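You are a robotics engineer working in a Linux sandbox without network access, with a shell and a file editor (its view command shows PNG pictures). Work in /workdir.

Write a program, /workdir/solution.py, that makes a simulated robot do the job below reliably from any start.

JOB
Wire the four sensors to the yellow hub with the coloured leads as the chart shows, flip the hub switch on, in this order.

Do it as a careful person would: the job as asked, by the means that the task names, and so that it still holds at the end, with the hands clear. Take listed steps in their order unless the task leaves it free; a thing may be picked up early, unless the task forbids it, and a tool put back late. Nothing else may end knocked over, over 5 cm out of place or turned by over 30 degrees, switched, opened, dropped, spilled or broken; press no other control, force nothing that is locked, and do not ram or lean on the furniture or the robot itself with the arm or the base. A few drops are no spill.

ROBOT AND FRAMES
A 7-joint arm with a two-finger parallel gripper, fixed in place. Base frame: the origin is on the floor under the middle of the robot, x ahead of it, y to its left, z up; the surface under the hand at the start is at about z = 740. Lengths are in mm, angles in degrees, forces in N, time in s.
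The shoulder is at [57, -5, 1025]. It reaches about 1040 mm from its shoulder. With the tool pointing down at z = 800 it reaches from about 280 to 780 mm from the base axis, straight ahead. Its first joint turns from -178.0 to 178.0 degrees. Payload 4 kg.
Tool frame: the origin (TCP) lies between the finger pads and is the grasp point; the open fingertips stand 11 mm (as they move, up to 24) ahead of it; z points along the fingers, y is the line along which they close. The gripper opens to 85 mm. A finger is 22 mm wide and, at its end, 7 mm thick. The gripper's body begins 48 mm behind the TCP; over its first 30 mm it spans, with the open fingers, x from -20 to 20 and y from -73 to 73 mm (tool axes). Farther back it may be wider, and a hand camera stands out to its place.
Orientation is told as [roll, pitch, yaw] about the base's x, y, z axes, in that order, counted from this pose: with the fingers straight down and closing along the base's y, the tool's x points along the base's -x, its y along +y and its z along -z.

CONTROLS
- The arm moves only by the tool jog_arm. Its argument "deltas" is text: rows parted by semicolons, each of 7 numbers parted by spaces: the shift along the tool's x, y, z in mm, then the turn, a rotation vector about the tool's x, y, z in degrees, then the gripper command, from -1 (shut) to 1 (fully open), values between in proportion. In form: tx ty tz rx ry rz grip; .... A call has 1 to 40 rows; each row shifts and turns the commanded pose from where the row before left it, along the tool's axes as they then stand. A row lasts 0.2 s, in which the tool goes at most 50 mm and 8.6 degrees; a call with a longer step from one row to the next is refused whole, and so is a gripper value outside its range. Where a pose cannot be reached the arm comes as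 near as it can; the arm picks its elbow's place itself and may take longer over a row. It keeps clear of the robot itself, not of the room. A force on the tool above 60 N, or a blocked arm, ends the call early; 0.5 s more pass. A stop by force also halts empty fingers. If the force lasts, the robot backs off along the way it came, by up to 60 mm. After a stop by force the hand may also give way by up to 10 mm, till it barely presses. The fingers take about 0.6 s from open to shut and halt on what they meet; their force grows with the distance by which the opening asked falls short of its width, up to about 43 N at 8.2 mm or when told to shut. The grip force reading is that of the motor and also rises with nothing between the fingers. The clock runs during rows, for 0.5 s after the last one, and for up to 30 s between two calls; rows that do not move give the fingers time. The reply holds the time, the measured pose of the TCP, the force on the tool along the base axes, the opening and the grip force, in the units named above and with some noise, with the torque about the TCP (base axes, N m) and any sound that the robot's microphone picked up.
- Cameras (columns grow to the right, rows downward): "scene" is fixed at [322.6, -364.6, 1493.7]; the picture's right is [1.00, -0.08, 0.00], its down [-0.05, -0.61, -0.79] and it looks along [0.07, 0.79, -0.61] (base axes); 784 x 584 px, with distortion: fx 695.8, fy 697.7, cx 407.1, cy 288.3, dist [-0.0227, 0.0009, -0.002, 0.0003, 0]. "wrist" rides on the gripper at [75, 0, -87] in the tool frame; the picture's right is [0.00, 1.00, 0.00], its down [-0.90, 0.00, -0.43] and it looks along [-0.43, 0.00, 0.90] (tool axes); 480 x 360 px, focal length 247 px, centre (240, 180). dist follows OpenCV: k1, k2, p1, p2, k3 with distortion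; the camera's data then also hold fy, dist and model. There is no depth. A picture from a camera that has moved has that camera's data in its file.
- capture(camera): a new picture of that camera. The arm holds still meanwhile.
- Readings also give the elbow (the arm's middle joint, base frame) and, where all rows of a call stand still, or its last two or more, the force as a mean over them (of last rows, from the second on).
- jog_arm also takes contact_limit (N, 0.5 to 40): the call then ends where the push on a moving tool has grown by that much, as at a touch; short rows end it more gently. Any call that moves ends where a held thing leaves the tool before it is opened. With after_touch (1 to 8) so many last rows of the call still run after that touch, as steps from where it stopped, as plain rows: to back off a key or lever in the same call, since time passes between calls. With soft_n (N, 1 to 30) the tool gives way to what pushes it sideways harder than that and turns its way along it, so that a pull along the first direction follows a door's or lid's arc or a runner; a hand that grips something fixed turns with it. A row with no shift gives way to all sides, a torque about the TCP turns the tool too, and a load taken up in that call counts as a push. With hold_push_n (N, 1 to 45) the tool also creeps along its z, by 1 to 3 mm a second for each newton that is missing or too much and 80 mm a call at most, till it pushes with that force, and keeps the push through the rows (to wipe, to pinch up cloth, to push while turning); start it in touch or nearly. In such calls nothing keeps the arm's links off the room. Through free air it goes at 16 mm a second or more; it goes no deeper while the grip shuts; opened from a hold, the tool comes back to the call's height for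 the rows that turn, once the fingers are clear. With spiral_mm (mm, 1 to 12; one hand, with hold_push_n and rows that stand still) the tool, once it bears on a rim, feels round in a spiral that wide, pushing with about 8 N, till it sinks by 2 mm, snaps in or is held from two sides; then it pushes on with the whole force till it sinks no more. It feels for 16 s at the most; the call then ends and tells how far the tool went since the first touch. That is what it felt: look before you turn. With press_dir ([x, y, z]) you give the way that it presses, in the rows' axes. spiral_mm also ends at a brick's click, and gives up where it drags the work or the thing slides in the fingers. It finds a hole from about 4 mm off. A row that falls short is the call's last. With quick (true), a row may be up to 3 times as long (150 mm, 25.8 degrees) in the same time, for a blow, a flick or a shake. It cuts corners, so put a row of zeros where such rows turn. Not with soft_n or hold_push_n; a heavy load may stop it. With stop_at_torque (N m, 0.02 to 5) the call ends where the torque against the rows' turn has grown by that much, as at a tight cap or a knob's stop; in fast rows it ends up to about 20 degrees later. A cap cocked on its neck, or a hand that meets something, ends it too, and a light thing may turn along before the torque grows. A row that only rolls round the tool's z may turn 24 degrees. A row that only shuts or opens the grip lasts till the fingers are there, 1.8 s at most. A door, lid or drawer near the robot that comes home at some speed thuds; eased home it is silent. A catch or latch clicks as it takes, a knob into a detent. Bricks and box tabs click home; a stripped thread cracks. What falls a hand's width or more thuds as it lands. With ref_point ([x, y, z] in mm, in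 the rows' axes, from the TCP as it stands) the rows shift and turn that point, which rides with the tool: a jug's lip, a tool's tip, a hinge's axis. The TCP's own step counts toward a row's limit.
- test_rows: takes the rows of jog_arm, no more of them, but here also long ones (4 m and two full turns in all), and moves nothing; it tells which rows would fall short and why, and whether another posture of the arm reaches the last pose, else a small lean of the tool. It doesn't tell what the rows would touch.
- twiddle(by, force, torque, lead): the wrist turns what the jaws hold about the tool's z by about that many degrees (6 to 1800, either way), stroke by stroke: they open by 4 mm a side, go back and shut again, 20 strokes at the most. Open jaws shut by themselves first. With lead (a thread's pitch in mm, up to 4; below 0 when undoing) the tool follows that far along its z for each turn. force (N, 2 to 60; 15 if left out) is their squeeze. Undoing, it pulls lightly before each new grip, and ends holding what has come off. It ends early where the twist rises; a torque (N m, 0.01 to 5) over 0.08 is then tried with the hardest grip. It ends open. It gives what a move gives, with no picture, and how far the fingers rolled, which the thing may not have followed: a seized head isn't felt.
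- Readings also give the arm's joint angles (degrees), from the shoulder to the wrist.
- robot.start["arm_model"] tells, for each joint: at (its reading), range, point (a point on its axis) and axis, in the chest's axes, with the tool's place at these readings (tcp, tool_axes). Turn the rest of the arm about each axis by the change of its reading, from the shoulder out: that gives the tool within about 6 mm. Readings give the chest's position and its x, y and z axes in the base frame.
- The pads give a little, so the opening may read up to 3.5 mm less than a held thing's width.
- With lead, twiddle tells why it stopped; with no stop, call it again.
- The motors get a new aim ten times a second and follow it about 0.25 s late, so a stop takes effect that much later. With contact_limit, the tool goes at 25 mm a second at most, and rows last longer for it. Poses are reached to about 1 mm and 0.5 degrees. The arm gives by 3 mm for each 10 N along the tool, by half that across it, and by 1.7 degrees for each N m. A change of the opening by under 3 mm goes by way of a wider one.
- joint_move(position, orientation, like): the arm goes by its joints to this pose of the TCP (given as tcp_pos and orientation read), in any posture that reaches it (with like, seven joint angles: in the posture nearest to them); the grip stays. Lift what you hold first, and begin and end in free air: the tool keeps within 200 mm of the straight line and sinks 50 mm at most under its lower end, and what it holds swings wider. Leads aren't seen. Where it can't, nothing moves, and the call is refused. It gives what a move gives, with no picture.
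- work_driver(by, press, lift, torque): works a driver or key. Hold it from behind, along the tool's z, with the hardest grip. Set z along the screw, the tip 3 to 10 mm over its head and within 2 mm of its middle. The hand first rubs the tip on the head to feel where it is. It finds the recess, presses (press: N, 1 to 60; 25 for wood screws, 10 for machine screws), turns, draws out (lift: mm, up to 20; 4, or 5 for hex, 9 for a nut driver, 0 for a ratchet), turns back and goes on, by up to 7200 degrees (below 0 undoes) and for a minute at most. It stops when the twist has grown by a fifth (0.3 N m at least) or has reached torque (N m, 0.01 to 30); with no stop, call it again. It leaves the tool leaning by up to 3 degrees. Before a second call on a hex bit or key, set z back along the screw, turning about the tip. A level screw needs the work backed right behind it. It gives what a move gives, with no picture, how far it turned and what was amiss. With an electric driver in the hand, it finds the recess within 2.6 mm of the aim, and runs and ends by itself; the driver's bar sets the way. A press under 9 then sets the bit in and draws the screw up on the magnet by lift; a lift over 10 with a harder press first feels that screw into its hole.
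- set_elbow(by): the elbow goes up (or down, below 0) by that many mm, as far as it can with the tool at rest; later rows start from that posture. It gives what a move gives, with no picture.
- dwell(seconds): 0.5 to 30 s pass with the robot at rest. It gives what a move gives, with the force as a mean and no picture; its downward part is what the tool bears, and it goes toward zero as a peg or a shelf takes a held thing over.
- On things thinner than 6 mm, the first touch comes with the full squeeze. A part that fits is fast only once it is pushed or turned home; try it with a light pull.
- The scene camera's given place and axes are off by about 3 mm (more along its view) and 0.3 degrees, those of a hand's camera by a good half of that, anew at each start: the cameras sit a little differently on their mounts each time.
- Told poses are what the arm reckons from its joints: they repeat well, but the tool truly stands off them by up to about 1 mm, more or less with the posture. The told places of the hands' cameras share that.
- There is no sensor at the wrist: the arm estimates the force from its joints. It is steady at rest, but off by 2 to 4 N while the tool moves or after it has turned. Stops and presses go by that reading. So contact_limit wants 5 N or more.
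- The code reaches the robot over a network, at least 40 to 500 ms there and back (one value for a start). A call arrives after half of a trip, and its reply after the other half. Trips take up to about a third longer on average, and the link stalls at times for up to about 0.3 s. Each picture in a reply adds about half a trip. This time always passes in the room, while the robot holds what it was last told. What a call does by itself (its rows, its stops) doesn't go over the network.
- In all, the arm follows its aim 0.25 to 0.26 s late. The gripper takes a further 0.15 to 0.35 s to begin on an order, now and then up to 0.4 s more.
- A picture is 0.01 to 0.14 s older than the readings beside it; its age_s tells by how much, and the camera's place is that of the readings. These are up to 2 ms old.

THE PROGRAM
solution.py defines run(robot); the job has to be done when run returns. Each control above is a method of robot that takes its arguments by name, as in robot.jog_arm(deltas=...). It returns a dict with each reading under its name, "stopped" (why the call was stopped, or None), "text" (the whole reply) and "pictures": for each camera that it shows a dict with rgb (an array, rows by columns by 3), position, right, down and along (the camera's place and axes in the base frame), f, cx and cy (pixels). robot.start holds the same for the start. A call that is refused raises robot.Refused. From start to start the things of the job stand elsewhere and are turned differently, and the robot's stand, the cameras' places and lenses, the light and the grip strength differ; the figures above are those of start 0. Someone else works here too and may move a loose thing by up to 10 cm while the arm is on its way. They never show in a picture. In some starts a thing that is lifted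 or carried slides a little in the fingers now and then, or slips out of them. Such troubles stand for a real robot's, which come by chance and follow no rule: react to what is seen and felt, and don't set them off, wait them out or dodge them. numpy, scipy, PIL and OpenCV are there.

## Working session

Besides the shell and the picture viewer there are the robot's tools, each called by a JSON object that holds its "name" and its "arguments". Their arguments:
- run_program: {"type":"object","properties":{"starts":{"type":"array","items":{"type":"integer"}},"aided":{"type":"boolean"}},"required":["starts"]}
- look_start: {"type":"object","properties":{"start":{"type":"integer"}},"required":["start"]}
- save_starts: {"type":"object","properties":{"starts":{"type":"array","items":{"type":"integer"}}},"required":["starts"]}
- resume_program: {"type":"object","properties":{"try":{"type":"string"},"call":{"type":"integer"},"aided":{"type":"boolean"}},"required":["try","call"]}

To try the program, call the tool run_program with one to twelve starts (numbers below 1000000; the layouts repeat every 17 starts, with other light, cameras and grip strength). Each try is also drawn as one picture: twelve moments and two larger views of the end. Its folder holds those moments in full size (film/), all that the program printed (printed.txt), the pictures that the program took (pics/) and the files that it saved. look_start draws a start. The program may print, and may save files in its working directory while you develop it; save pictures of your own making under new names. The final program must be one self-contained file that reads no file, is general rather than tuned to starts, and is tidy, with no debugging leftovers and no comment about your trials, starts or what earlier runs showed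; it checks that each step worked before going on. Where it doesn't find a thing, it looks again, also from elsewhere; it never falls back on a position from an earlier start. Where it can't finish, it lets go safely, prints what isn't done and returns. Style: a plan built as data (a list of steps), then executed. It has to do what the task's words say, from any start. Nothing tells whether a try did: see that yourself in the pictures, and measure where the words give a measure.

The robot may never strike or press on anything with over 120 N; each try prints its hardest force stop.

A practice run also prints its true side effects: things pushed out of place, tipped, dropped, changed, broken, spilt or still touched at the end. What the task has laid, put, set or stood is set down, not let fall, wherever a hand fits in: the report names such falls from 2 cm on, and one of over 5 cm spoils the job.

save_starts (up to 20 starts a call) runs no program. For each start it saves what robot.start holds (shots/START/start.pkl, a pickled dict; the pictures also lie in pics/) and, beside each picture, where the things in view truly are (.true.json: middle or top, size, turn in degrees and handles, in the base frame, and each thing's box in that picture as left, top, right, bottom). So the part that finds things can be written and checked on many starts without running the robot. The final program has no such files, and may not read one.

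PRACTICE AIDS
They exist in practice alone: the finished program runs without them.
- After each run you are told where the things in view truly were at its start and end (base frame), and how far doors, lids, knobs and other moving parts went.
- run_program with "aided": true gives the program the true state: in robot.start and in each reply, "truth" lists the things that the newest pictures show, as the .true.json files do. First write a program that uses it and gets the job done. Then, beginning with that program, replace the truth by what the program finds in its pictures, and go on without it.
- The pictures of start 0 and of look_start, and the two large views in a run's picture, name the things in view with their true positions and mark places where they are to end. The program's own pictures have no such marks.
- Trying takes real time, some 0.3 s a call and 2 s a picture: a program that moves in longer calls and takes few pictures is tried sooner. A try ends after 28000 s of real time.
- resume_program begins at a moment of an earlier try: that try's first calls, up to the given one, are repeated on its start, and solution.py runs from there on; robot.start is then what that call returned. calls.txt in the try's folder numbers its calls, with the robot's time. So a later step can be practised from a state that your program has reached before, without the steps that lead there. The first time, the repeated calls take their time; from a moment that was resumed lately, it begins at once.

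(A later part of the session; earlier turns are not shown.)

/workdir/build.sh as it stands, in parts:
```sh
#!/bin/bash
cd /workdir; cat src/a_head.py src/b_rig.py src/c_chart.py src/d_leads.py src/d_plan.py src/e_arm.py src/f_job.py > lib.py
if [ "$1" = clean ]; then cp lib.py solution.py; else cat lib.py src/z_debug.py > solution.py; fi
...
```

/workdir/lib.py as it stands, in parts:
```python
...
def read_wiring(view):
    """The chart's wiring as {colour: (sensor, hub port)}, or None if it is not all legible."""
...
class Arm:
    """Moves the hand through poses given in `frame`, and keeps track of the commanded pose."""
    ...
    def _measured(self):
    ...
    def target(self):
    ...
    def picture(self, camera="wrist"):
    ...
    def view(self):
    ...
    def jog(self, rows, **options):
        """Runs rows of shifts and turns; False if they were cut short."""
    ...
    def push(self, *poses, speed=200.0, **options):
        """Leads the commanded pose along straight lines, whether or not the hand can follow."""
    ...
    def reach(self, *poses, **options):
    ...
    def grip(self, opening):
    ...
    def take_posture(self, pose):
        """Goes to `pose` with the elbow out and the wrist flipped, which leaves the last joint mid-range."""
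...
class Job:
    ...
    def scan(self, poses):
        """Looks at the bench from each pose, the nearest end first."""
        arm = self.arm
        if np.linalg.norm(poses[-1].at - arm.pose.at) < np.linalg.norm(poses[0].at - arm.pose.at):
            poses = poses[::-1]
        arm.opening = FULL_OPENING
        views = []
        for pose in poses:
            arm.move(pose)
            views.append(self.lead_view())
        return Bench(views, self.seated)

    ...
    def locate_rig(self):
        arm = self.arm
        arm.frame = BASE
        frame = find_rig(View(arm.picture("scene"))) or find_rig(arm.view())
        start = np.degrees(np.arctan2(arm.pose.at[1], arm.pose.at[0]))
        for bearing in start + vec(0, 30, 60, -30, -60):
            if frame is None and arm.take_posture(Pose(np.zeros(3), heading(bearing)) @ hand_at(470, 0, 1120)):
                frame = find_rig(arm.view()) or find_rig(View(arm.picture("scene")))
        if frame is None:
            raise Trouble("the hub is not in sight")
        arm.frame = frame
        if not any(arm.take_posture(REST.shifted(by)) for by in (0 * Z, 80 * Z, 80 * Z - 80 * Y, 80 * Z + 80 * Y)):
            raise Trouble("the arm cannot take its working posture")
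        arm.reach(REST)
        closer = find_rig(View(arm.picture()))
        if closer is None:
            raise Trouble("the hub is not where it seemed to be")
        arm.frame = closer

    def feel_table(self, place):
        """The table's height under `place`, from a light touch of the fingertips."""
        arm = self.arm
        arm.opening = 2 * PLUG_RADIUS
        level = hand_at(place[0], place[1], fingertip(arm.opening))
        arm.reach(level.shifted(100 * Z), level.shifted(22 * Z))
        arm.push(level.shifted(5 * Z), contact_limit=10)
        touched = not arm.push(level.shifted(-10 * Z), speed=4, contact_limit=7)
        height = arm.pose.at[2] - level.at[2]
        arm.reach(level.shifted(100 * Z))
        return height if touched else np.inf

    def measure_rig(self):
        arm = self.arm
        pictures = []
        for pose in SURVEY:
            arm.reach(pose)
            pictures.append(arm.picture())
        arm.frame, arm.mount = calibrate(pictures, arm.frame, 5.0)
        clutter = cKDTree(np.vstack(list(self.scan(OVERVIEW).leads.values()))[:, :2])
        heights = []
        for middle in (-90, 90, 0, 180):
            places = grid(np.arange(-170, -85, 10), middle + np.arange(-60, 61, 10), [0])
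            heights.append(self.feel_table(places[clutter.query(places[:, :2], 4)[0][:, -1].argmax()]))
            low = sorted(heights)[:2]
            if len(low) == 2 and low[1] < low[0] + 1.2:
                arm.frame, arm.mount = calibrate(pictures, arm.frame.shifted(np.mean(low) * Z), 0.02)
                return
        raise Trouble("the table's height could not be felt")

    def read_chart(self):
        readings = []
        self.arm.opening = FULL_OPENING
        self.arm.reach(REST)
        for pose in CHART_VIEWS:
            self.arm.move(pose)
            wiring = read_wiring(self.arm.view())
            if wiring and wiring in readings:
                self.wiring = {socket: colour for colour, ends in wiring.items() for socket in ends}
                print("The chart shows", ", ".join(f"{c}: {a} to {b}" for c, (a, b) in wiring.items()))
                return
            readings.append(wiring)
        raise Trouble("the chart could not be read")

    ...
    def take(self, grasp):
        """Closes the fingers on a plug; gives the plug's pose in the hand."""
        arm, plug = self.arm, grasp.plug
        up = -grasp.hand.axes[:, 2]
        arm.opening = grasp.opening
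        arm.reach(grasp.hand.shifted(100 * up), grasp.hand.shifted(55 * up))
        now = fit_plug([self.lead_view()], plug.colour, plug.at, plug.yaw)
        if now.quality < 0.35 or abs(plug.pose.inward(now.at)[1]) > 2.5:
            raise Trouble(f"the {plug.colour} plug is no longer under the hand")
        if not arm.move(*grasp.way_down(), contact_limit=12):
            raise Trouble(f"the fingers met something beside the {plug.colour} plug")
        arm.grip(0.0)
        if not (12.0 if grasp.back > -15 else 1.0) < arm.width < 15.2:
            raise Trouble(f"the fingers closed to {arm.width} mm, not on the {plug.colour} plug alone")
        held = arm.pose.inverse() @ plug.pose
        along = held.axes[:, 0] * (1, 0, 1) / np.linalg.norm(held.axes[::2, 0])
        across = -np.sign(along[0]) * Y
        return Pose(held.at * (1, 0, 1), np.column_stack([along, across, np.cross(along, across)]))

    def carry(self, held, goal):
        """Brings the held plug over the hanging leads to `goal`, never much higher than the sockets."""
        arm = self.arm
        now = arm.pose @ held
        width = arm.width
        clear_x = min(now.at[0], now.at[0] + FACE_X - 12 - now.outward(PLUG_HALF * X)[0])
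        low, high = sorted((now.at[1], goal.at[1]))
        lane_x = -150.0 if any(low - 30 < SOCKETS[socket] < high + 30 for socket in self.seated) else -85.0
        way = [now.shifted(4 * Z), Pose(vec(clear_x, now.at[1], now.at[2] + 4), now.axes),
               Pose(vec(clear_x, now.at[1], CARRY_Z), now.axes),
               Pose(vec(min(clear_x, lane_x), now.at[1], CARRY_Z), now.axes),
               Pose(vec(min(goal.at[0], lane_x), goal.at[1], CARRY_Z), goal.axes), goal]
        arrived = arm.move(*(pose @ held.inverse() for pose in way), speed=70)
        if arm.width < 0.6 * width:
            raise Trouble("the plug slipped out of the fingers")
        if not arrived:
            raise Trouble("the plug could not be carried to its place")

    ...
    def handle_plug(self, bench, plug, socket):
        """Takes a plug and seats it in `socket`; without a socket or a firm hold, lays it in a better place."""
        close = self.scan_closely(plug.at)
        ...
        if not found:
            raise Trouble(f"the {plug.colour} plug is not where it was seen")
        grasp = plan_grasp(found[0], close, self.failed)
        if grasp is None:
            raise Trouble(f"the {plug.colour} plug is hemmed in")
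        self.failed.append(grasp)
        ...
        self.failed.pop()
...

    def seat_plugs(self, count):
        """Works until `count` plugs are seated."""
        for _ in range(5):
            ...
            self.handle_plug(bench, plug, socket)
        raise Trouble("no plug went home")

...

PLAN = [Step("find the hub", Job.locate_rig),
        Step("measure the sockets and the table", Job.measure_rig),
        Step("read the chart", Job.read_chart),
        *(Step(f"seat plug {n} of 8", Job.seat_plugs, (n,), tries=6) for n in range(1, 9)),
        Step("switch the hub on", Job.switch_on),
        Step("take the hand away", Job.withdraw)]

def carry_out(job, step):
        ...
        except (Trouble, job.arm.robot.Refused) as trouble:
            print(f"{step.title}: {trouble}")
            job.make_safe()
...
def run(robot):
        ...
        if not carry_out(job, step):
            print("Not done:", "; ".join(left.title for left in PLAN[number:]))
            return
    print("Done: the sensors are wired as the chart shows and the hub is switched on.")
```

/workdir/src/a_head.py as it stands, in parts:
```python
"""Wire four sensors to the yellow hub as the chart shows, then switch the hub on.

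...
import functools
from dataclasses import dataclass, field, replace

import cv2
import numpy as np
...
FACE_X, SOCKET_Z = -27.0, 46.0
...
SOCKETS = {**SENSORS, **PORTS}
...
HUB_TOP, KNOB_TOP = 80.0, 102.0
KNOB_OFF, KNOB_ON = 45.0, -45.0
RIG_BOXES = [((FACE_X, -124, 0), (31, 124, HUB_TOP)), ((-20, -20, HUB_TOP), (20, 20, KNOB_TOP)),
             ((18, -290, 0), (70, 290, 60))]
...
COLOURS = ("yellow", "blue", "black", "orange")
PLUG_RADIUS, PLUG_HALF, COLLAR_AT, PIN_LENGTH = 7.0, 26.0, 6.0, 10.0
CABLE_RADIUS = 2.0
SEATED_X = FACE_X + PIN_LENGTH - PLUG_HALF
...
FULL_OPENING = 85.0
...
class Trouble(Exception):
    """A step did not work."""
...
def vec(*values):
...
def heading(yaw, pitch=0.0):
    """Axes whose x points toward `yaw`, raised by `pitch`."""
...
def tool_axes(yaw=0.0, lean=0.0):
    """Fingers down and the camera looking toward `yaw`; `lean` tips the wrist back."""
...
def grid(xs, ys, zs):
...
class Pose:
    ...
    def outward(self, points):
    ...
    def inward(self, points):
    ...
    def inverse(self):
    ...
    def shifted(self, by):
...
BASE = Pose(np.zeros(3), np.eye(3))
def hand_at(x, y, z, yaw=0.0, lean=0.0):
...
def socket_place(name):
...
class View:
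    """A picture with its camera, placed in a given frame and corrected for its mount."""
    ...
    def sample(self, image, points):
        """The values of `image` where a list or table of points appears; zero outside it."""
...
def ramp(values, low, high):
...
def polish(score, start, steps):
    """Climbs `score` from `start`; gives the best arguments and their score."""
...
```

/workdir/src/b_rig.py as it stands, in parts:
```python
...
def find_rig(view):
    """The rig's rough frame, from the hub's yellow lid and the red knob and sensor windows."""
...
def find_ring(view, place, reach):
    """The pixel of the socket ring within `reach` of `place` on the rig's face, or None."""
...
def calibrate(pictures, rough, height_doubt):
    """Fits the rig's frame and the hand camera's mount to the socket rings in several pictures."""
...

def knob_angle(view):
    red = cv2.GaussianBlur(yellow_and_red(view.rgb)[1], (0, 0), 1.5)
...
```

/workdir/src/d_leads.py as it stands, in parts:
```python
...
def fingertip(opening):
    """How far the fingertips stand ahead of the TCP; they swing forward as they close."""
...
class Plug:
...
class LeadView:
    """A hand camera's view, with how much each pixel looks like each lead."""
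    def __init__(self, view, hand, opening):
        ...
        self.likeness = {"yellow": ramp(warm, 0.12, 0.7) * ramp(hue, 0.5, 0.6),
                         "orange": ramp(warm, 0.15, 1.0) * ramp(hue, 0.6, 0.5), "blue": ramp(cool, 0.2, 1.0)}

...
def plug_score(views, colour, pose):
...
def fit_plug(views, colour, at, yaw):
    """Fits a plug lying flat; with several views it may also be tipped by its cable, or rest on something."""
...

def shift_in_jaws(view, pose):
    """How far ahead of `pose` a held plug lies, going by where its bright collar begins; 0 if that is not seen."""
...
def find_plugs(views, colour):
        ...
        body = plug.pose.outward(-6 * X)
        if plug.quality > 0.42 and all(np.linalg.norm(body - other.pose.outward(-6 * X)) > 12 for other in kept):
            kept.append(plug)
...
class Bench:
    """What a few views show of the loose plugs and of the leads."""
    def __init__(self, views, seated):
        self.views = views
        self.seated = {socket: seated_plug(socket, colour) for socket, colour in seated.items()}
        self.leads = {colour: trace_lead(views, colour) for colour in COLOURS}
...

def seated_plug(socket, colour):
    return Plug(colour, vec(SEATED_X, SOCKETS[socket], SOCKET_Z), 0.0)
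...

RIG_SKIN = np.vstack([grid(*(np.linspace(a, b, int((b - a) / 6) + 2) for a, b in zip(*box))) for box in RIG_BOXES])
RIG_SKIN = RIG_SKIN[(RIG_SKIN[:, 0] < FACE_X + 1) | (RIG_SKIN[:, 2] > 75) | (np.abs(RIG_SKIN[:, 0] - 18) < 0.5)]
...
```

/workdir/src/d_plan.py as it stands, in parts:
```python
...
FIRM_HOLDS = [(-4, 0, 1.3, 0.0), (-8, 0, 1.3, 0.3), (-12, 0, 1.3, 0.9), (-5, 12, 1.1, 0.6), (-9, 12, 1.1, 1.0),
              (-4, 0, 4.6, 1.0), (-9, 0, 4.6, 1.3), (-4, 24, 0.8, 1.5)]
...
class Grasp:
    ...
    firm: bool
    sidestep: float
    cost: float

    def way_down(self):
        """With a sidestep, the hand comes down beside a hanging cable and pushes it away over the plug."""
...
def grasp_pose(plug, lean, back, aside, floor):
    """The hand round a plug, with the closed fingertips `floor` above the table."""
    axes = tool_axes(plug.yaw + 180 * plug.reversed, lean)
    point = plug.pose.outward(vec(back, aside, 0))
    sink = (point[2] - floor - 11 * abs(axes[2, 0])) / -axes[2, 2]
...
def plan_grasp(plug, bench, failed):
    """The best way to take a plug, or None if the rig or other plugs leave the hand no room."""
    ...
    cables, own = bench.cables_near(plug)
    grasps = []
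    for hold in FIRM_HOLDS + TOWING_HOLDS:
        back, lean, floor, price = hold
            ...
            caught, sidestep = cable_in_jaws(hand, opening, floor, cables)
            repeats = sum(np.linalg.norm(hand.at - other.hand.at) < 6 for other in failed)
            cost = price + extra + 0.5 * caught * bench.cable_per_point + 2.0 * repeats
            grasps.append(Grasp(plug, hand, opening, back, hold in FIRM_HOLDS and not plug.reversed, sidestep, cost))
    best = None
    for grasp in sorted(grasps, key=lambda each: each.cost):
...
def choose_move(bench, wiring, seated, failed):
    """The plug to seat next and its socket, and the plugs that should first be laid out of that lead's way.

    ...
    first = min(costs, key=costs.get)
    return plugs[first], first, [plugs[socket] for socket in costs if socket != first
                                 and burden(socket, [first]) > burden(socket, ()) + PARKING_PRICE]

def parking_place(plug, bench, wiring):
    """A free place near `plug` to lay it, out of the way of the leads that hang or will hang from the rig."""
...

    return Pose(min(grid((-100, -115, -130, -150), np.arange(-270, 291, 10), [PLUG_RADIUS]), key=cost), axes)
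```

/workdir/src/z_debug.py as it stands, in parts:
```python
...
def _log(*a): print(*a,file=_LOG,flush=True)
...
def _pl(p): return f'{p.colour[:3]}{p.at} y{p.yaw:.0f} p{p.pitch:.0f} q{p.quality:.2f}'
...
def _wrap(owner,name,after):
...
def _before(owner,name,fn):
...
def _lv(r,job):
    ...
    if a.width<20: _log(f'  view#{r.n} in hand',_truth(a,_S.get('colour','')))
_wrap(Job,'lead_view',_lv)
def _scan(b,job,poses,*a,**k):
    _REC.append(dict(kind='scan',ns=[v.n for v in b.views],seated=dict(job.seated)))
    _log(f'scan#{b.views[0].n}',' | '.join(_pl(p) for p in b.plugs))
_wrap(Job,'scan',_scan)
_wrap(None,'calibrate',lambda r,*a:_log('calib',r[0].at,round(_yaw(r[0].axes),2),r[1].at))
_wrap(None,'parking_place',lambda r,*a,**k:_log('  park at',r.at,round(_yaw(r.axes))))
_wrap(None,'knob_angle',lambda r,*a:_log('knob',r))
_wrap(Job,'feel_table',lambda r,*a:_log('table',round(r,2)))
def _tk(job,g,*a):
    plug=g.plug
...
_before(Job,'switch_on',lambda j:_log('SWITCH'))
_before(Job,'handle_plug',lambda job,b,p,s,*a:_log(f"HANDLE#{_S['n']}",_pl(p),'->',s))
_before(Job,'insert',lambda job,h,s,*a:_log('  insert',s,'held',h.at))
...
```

View /workdir/v/a.png

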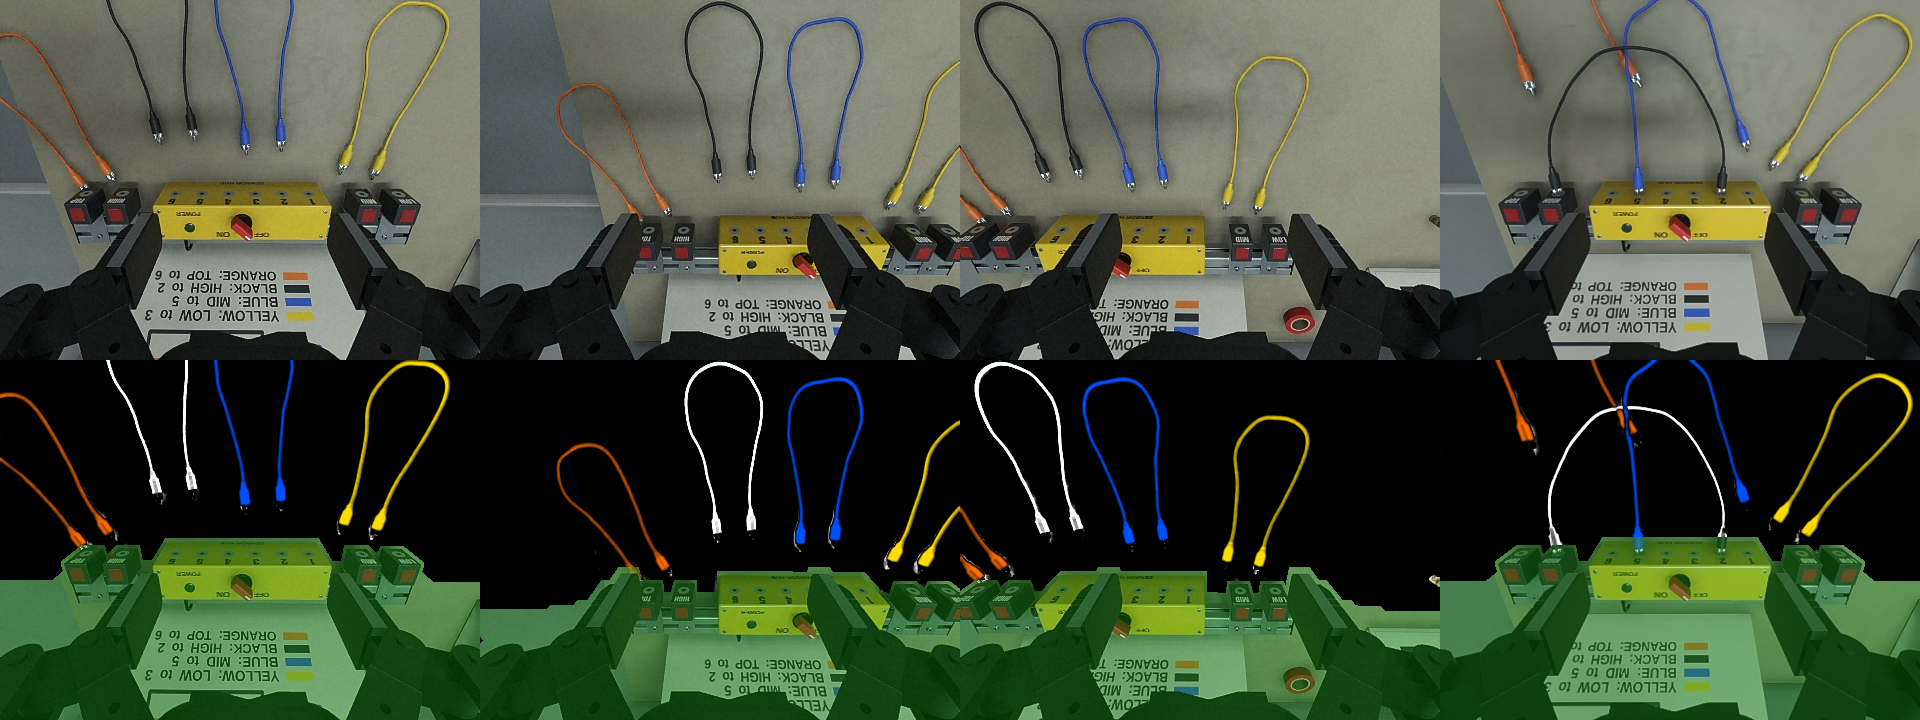

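```bash
cd /workdir && cp -r src src_v2 && python3 - <<'E'
import re
def edit(p,*pairs):
    s=open(p).read()
    for a,b in pairs:
        assert a in s,(p,a)
        s=s.replace(a,b)
    open(p,'w').write(s)
def between(p,a,b,new):
    s=open(p).read(); i=s.index(a); j=s.index(b,i) if b else len(s)
    open(p,'w').write(s[:i]+new+s[j:])
edit('src/a_head.py',('7.0, 26.0, 6.0, 10.0','7.0, 26.0, 7.0, 10.0'),
 ('KNOB_OFF, KNOB_ON = 45.0, -45.0\n','KNOB_WIDTH, KNOB_OFF, KNOB_ON = 12.0, 45.0, -45.0\nLAMP = (10.0, -75.0, 82.0)\n'))
between('src/b_rig.py','def knob_angle',None,'''def lamp_is_lit(view):
    red, green, blue = view.sample(view.rgb, grid((-2, 2), (-2, 2), [0]) + LAMP).mean(0)
    lid = view.sample(view.rgb, grid((-2, 2), (-16, 16), [0]) + LAMP).mean(0)
    return green > max(1.5 * red, 1.3 * blue, 0.8 * lid[1])


''')
edit('src/d_leads.py',('"orange": ramp(warm, 0.15, 1.0)','"orange": ramp(warm, 0.15, 0.8)'),
 ('if plug.quality > 0.42 and','if plug.quality > 0.4 and'))
between('src/d_leads.py','def seated_plug','RIG_SKIN = np','''def seated_pose(socket):
    return BASE.shifted(vec(SEATED_X, SOCKETS[socket], SOCKET_Z))


def shows_seated(lead_view, socket, colour):
    """Whether the view shows the tail of a plug of this colour standing out of the socket."""
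    tail = seated_pose(socket).outward(grid(np.arange(-26, -7, 2), [0], [0]))
    return lead_view.sample(colour, tail)[0].mean() > 0.45


''')
edit('src/d_leads.py',('{socket: seated_plug(socket, colour) for','{socket: Plug(colour, seated_pose(socket).at, 0.0) for'))
edit('src/d_plan.py',
 ("    axes = tool_axes(plug.yaw + 180 * plug.reversed, lean)\n","    axes = tool_axes(plug.yaw + 180, lean) if plug.reversed else tool_axes(plug.yaw, np.clip(lean + plug.pitch, -20, 28))\n"),
 ("""            repeats = sum(np.linalg.norm(hand.at - other.hand.at) < 6 for other in failed)
            cost = price + extra + 0.5 * caught * bench.cable_per_point + 2.0 * repeats
            grasps.append(Grasp(plug, hand, opening, back, hold in FIRM_HOLDS and not plug.reversed, sidestep, cost))
""","""            doubt = sum(3.0 if np.linalg.norm(hand.at - other.hand.at) < 6 else 1.0 for other in failed_here)
            cost = price + extra + 0.5 * caught * bench.cable_per_point + doubt
            firm = hold in FIRM_HOLDS and not plug.reversed and abs(plug.pitch) < 20
            grasps.append(Grasp(plug, hand, opening, back, firm, sidestep, cost))
"""),
 ("    grasps = []\n","    failed_here = [other for other in failed if np.linalg.norm(other.plug.at - plug.at) < 10]\n    grasps = []\n"),
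 ('''"""The plug to seat next and its socket, and the plugs that should first be laid out of that lead's way.''',
  '''"""The next grasp and its socket, and the grasps of plugs that should first be laid out of that lead's way.'''),
 ('''    return plugs[first], first, [plugs[socket] for socket in costs if socket != first
                                 and burden''','''    return grasps[first], first, [grasps[socket] for socket in costs if socket != first
                                  and burden'''),
 ('np.arange(-270, 291, 10)','np.arange(-240, 241, 10)'))
E
cat > src/f_job.py <<'E'
# ---------------------------------------------------------------- the job

def lookouts(x, y, z, lean=0.0):
    """Three poses round a place, far enough apart to tell heights."""
    return [hand_at(x + dx * z, y + dy * z, z, 0, lean) for dx, dy in ((-0.14, 0.44), (0.14, 0), (-0.14, -0.44))]


CLEAR_Z, CARRY_Z = 125.0, SOCKET_Z + 2.0
REST = hand_at(-180, 0, 300)
SURVEY = [hand_at(*pose) for pose in ((-130, 0, 200, 0, 25), (-90, -150, 110, 0, 25), (-80, -207, 80),
                                      (-90, -60, 110, -35, 10), (-80, 0, 80), (-90, 60, 110, 35, 10),
                                      (-80, 207, 80), (-90, 150, 110, 0, 25))]
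CHART_VIEWS = [hand_at(x, y, z, 0, 28) for x, z in ((0, 360), (20, 320)) for y in (-20, -100, 60)]
OVERVIEW = lookouts(-160, 0, 275)
SEARCHES = [OVERVIEW, lookouts(-110, 200, 170), lookouts(-110, 0, 170), lookouts(-110, -200, 170),
            lookouts(-220, -110, 250, -20), lookouts(-220, 110, 250, -20)]
MAX_PARKINGS = 5


@dataclass
class Job:
    arm: Arm
    wiring: dict = field(default_factory=dict)  # socket: colour, as the chart shows
    seated: dict = field(default_factory=dict)  # socket: colour, as far as it is done
    failed: list = field(default_factory=list)  # grasps that came to nothing since a plug was last seated
    parkings: int = 0

    # -- looking

    def lead_view(self):
        return LeadView(self.arm.view(), self.arm.pose, self.arm.width)

    def scan(self, poses):
        """Looks at the bench from each pose, the nearest end first."""
        arm = self.arm
        if np.linalg.norm(poses[-1].at - arm.pose.at) < np.linalg.norm(poses[0].at - arm.pose.at):
            poses = poses[::-1]
        arm.opening = FULL_OPENING
        views = []
        for pose in poses:
            arm.move(pose)
            views.append(self.lead_view())
        return Bench(views, self.seated)

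    def locate_rig(self):
        arm = self.arm
        arm.frame = BASE
        frame = find_rig(View(arm.picture("scene"))) or find_rig(arm.view())
        start = np.degrees(np.arctan2(arm.pose.at[1], arm.pose.at[0]))
        for bearing in start + vec(0, 30, 60, -30, -60):
            if frame is None and arm.take_posture(Pose(np.zeros(3), heading(bearing)) @ hand_at(470, 0, 1120)):
                frame = find_rig(arm.view()) or find_rig(View(arm.picture("scene")))
        if frame is None:
            raise Trouble("the hub is not in sight")
        arm.frame = frame
        if not any(arm.take_posture(REST.shifted(by)) for by in (0 * Z, 80 * Z, 80 * Z - 80 * Y, 80 * Z + 80 * Y)):
            raise Trouble("the arm cannot take its working posture")
        arm.reach(REST)
        closer = find_rig(View(arm.picture()))
        if closer is None:
            raise Trouble("the hub is not where it seemed to be")
        arm.frame = closer

    def feel_table(self, place):
        """The table's height under `place`, from a light touch of the fingertips."""
        arm = self.arm
        arm.opening = 2 * PLUG_RADIUS
        level = hand_at(place[0], place[1], fingertip(arm.opening))
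        arm.reach(level.shifted(100 * Z), level.shifted(22 * Z))
        arm.push(level.shifted(5 * Z), contact_limit=10)
        touched = not arm.push(level.shifted(-10 * Z), speed=4, contact_limit=7)
        height = arm.pose.at[2] - level.at[2]
        arm.reach(level.shifted(100 * Z))
        return height if touched else np.inf

    def measure_rig(self):
        arm = self.arm
        arm.opening = FULL_OPENING
        pictures = []
        for pose in SURVEY:
            arm.reach(pose)
            pictures.append(arm.picture())
        arm.frame, arm.mount = calibrate(pictures, arm.frame, 5.0)
        clutter = cKDTree(np.vstack([RIG_SKIN, *self.scan(OVERVIEW).leads.values()])[:, :2])
        heights = []
        for middle in (-90, 90, 0, 180):
            places = grid(np.arange(-170, -85, 10), middle + np.arange(-60, 61, 10), [0])
            heights.append(self.feel_table(places[clutter.query(places[:, :2], 4)[0][:, -1].argmax()]))
            low = sorted(heights)[:2]
            if len(low) == 2 and low[1] < low[0] + 1.2:
                arm.frame, arm.mount = calibrate(pictures, arm.frame.shifted(np.mean(low) * Z), 0.02)
                return
        raise Trouble("the table's height could not be felt")

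    def read_chart(self):
        """Looks at the chart from one place after another, until two readings agree."""
        readings = []
        self.arm.opening = FULL_OPENING
        self.arm.reach(REST)
        for pose in CHART_VIEWS:
            self.arm.move(pose)
            wiring = read_wiring(self.arm.view())
            if wiring and wiring in readings:
                self.wiring = {socket: colour for colour, ends in wiring.items() for socket in ends}
                print("The chart shows", ", ".join(f"{c}: {a} to {b}" for c, (a, b) in wiring.items()))
                return
            readings.append(wiring)
        raise Trouble("the chart could not be read")

    # -- handling a plug

    def look_closely(self, plug):
        """Finds a plug again from close by and plans its grasp."""
        bench = self.scan(lookouts(min(plug.at[0], -50), plug.at[1], CLEAR_Z))
        found = [each for each in bench.plugs if each.colour == plug.colour and np.linalg.norm(each.at - plug.at) < 25]
        if not found:
            raise Trouble(f"the {plug.colour} plug is not where it was seen")
        grasp = plan_grasp(found[0], bench, self.failed)
        if grasp is None:
            raise Trouble(f"the {plug.colour} plug is hemmed in")
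        return grasp

    def close_on(self, grasp, pose):
        """Shuts the fingers on the plug expected at `pose`; gives its pose in the hand and how far ahead it lay."""
        arm = self.arm
        arm.grip(0.0)
        if not (12.0 if grasp.back > -15 else 1.0) < arm.width < 15.2:
            raise Trouble(f"the fingers closed to {arm.width} mm, not on the {grasp.plug.colour} plug alone")
        held = arm.pose.inverse() @ pose
        along = held.axes[:, 0] * (1, 0, 1) / np.linalg.norm(held.axes[::2, 0])
        across = -np.sign(along[0]) * Y
        held = Pose(held.at * (1, 0, 1), np.column_stack([along, across, np.cross(along, across)]))
        shift = shift_in_jaws(arm.view(), arm.pose @ held) if grasp.firm else 0.0
        return held.shifted(shift * along), shift

    def take(self, grasp):
        """Grips a plug where it lies; gives the plug's pose in the hand."""
        arm, plug = self.arm, grasp.plug
        up = -grasp.hand.axes[:, 2]
        arm.opening = grasp.opening
        arm.reach(grasp.hand.shifted(100 * up), grasp.hand.shifted(55 * up))
        now = fit_plug([self.lead_view()], plug.colour, plug.at, plug.yaw)
        if now.quality < 0.35 or abs(plug.pose.inward(now.at)[1]) > 2.5:
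            if grasp.firm and not grasp.doubt:
                raise Trouble(f"the {plug.colour} plug is no longer seen under the hand")
        if not arm.move(*grasp.way_down(), contact_limit=12):
            raise Trouble(f"the fingers met something beside the {plug.colour} plug")
        held, shift = self.close_on(grasp, plug.pose)
        if not -2.5 < shift < 4.5:
            pose = arm.pose @ held
            arm.grip(21.0)
            arm.move(arm.target.shifted(shift * heading(plug.yaw)[:, 0]), contact_limit=8)
            held, _ = self.close_on(grasp, pose)
        return held

    def carry(self, held, goal):
        """Brings the held plug over the hanging leads to `goal`, never much higher than the sockets."""
        arm = self.arm
        now = arm.pose @ held
        width = arm.width
        clear_x = min(now.at[0], now.at[0] + FACE_X - 12 - now.outward(PLUG_HALF * X)[0])
        low, high = sorted((now.at[1], goal.at[1]))
        lane_x = -150.0 if any(low - 30 < SOCKETS[socket] < high + 30 for socket in self.seated) else -95.0
        way = [now.shifted(4 * Z), Pose(vec(clear_x, now.at[1], now.at[2] + 4), now.axes),
               Pose(vec(clear_x, now.at[1], CARRY_Z), now.axes),
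               Pose(vec(min(clear_x, lane_x), now.at[1], CARRY_Z), now.axes),
               Pose(vec(min(goal.at[0], lane_x), goal.at[1], CARRY_Z), goal.axes), goal]
        arrived = arm.move(*(pose @ held.inverse() for pose in way), speed=70)
        if arm.width < 0.6 * width:
            raise Trouble("the plug slipped out of the fingers")
        if not arrived:
            raise Trouble("the plug could not be carried to its place")

    def insert(self, held, socket):
        """Pushes the held plug home, feeling for the hole if it must; True once the plug has snapped in."""
        arm = self.arm
        if abs(shift_in_jaws(arm.view(), arm.pose @ held)) > 7:
            return False
        home = seated_pose(socket) @ held.inverse()
        before = home.shifted(-(PIN_LENGTH + 4) * X)
        arm.sounds = ""
        arm.push(before, contact_limit=8)
        arm.push(home.shifted(10 * X), speed=5, contact_limit=18)
        if "snap" not in arm.sounds:
            arm.move(before.shifted(-3 * X), speed=15)
            arm.jog([np.zeros(6)] * 5, hold_push_n=24, spiral_mm=7, press_dir=(X @ home.axes).tolist())
        arm.push(arm.pose)
        if arm.sounds.rfind("snap") > arm.sounds.rfind("pop"):
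            return True
        arm.move(before.shifted(-10 * X), speed=15)
        return False

    def lay_down(self, held, place):
        self.carry(held, place.shifted((SOCKET_Z - place.at[2]) * Z))
        self.arm.move(place.shifted(0.5 * Z) @ held.inverse(), contact_limit=8)
        self.let_go()

    def let_go(self):
        """Opens the fingers a little and draws the hand out along them."""
        arm = self.arm
        if arm.opening < 21:
            arm.grip(max(25.0, arm.width + 8))
        here = arm.pose
        if here.at[2] < CLEAR_Z - 5:
            arm.move(here.shifted(here.axes[:, 2] * (CLEAR_Z - here.at[2]) / here.axes[2, 2]), speed=100)

    def make_safe(self):
        """Sets down a plug that the fingers still hold in the air, and lets go."""
        arm = self.arm
        tip = arm.pose.outward(fingertip(2 * PLUG_RADIUS) * Z)
        if arm.opening == 0 and arm.width > 1.0 and tip[0] < FACE_X and tip[2] > 12:
            away = arm.pose.shifted(min(-105 - tip[0], 0) * X)
            arm.move(away, speed=30)
            arm.move(away.shifted((2 - tip[2]) * Z), contact_limit=8)
        self.let_go()

    def handle_plug(self, bench, grasp, socket):
        """Takes a plug and seats it in `socket`; without a socket or a firm hold, lays it in a better place."""
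        try:
            grasp = self.look_closely(grasp.plug)
            held = self.take(grasp)
        except Trouble:
            self.failed.append(grasp)
            raise
        plug = grasp.plug
        if socket and grasp.firm:
            self.carry(held, seated_pose(socket).shifted(-25 * X))
            if self.insert(held, socket):
                self.seated[socket] = plug.colour
                self.failed.clear()
                self.let_go()
                return
            print(f"The {plug.colour} plug did not snap into {socket}; it is laid down for a new grip.")
            plug = replace(plug, at=vec(-80, SOCKETS[socket], PLUG_RADIUS), yaw=0.0)
        self.lay_down(held, parking_place(plug, bench, self.wiring))

    def find_move(self):
        """Looks from one place after another until a plug can be taken; after failures it begins elsewhere."""
        first = len(self.failed) // 2 % len(SEARCHES)
        for poses in SEARCHES[first:] + SEARCHES[:first]:
            bench = self.scan(poses)
            move = choose_move(bench, self.wiring, self.seated, self.failed)
            if move:
                return bench, move
        raise Trouble("no loose plug that can be taken is in sight")

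    def seat_plugs(self, count):
        """Works until `count` plugs are seated."""
        for _ in range(4):
            if len(self.seated) < count:
                bench, (grasp, socket, in_the_way) = self.find_move()
                if in_the_way and self.parkings < MAX_PARKINGS:
                    self.parkings += 1
                    grasp, socket = in_the_way[0], None
                self.handle_plug(bench, grasp, socket)
        if len(self.seated) < count:
            raise Trouble("no plug went home")

    def check_wiring(self):
        """Looks into every socket, and puts back a plug that has come out."""
        arm = self.arm
        self.seat_plugs(len(self.wiring))
        arm.opening = FULL_OPENING
        for y in (-207, -60, 60, 207):
            arm.reach(hand_at(-70, y, CLEAR_Z))
            seen = self.lead_view()
            for socket, colour in list(self.seated.items()):
                if (abs(SOCKETS[socket] - y) < 60 and not shows_seated(seen, socket, colour)
                        and find_ring(seen.view, socket_place(socket), 4) is not None):
                    del self.seated[socket]
        if self.seated != self.wiring:
            raise Trouble("there is no plug in " + ", ".join(self.wiring.keys() - self.seated.keys()))

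    # -- the switch

    def hub_is_on(self):
        self.arm.opening = FULL_OPENING
        self.arm.reach(hand_at(-15, 0, 160))
        return lamp_is_lit(self.arm.view())

    def switch_on(self):
        arm = self.arm
        if self.hub_is_on():
            return
        height = KNOB_TOP - 13 + fingertip(KNOB_WIDTH)
        off, halfway, on = (hand_at(0, 0, height, yaw) for yaw in np.linspace(KNOB_OFF, KNOB_ON, 3))
        arm.opening = 44.0
        arm.reach(off.shifted(25 * Z))
        if arm.move(off, contact_limit=12):
            arm.grip(0.0)
            if abs(arm.width - KNOB_WIDTH) < 4:
                arm.push(halfway, on)
            arm.grip(44.0)
        arm.move(arm.pose.shifted(25 * Z), speed=60)
        if not self.hub_is_on():
            raise Trouble("the power lamp is not lit")

    def withdraw(self):
        self.make_safe()
        self.arm.move(REST)


@dataclass
class Step:
    title: str
    action: Callable
    arguments: tuple = ()
    tries: int = 3


PLAN = [Step("find the hub", Job.locate_rig),
        Step("measure the sockets and the table", Job.measure_rig),
        Step("read the chart", Job.read_chart),
        *(Step(f"seat plug {n} of 8", Job.seat_plugs, (n,), tries=8) for n in range(1, 9)),
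        Step("check the wiring", Job.check_wiring, tries=8),
        Step("switch the hub on", Job.switch_on),
        Step("take the hand away", Job.withdraw)]


def carry_out(job, step):
    for _ in range(step.tries):
        try:
            step.action(job, *step.arguments)
            return True
        except (Trouble, job.arm.robot.Refused) as trouble:
            print(f"{step.title}: {trouble}")
            job.make_safe()
    return False


def run(robot):
    job = Job(Arm(robot))
    for number, step in enumerate(PLAN):
        if not carry_out(job, step):
            print("Not done:", "; ".join(left.title for left in PLAN[number:]))
            for socket in job.wiring.keys() - job.seated.keys():
                print(f"The {job.wiring[socket]} lead is not in {socket}.")
            return
    print("Done: the sensors are wired as the chart shows and the hub is switched on.")
E
python3 - <<'E'
import re
def edit(p,*pairs):
    s=open(p).read()
    for a,b in pairs:
        assert a in s,(p,a)
        s=s.replace(a,b)
    open(p,'w').write(s)
edit('/workdir/src/a_head.py',('field, replace\n','field, replace\nfrom typing import Callable\n'))
edit('/workdir/src/d_plan.py',('    sidestep: float\n    cost','    sidestep: float\n    doubt: float\n    cost'),('firm, sidestep, cost))','firm, sidestep, doubt, cost))'))
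edit('/workdir/src/f_job.py',('''        now = fit_plug([self.lead_view()], plug.colour, plug.at, plug.yaw)
        if now.quality < 0.35 or abs(plug.pose.inward(now.at)[1]) > 2.5:
            if grasp.firm and not grasp.doubt:
                raise Trouble(f"the {plug.colour} plug is no longer seen under the hand")
''','''        if not (grasp.doubt or still_there(self.lead_view(), plug)):
            raise Trouble(f"the {plug.colour} plug is no longer seen under the hand")
'''))
edit('/workdir/src/d_leads.py',('def shift_in_jaws','''def still_there(lead_view, plug):
    """Whether a new view shows the plug on the line where it was found."""
    shift, quality = polish(lambda v: plug_score([lead_view], plug.colour, plug.pose @ BASE.shifted(vec(*v, 0))),
                            np.zeros(2), (2, 2))
    return quality > 0.35 and abs(shift[1]) < 2.5


def shift_in_jaws'''))
p='/workdir/src/z_debug.py'
edit(p,('''lambda job,b,p,s,*a:_log(f"HANDLE#{_S['n']}",_pl(p),'->',s))''','''lambda job,b,p,s,*a:_log(f"HANDLE#{_S['n']}",_pl(p.plug),'->',s))'''),
 ("_wrap(Job,'lead_view',_lv)","""_wrap(Job,'lead_view',_lv)
class _O: pass
def _sj(r,*a):
    _lv(_O(),_S['job']); _log('  shift',r)
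    if abs(r)>2.4: _log('NOTE shift',r)
_wrap(None,'shift_in_jaws',_sj)
_before(Job,'locate_rig',lambda j:_S.update(job=j))
_before(Job,'check_wiring',lambda j:_log('CHECK'))
_before(Job,'find_move',lambda j:None)
_wrap(None,'shows_seated',lambda r,v,s,c:r or _log('NOTE unseen',s))"""))
E
./build.sh; cat > sm.sh <<'E'
python3 sm.py "$@" | sed -E ':a; s/\| #[0-9]+ [a-z]+>[A-Z0-9]+( \||$)/|/; ta' | sed -E 's/\| *$//'
E
chmod +x sm.sh
cat > src/zz_faults.py <<'E'

# fault injection for testing recovery
_rng=np.random.default_rng()
_push=Arm.push
def _faulty(arm,*poses,speed=200.0,**o):
    if speed==70 and _rng.random()<0.3:
        k=int(_rng.integers(2,6)); f=_rng.random() if _rng.random()<.7 else 1.0
        a,b=poses[k-1],poses[k]
        R=Rotation.from_rotvec(f*Rotation.from_matrix(a.axes.T@b.axes).as_rotvec()).as_matrix()
        _push(arm,*poses[:k],Pose(a.at+f*(b.at-a.at),a.axes@R),speed=speed)
        arm.opening=24; arm.jog([np.zeros(6)]*2); arm.opening=0; arm.jog([np.zeros(6)]*2)
        _log(f'NOTE DROP{arm.pose.at[:2].round()}')
        arm.aim=arm._measured(); return False
    return _push(arm,*poses,speed=speed,**o)
Arm.push=_faulty
_ins=Job.insert
def _fi(job,held,socket):
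    if _rng.random()<0.3:
        d=_rng.normal(0,3,2); a=_rng.normal(0,3)
        held=held@Pose(vec(d[0],0,d[1]),heading(0,a)); _log(f'NOTE SLIDE{d}{a:.0f}')
    return _ins(job,held,socket)
Job.insert=_fi
E
```

```text
(no output)
```

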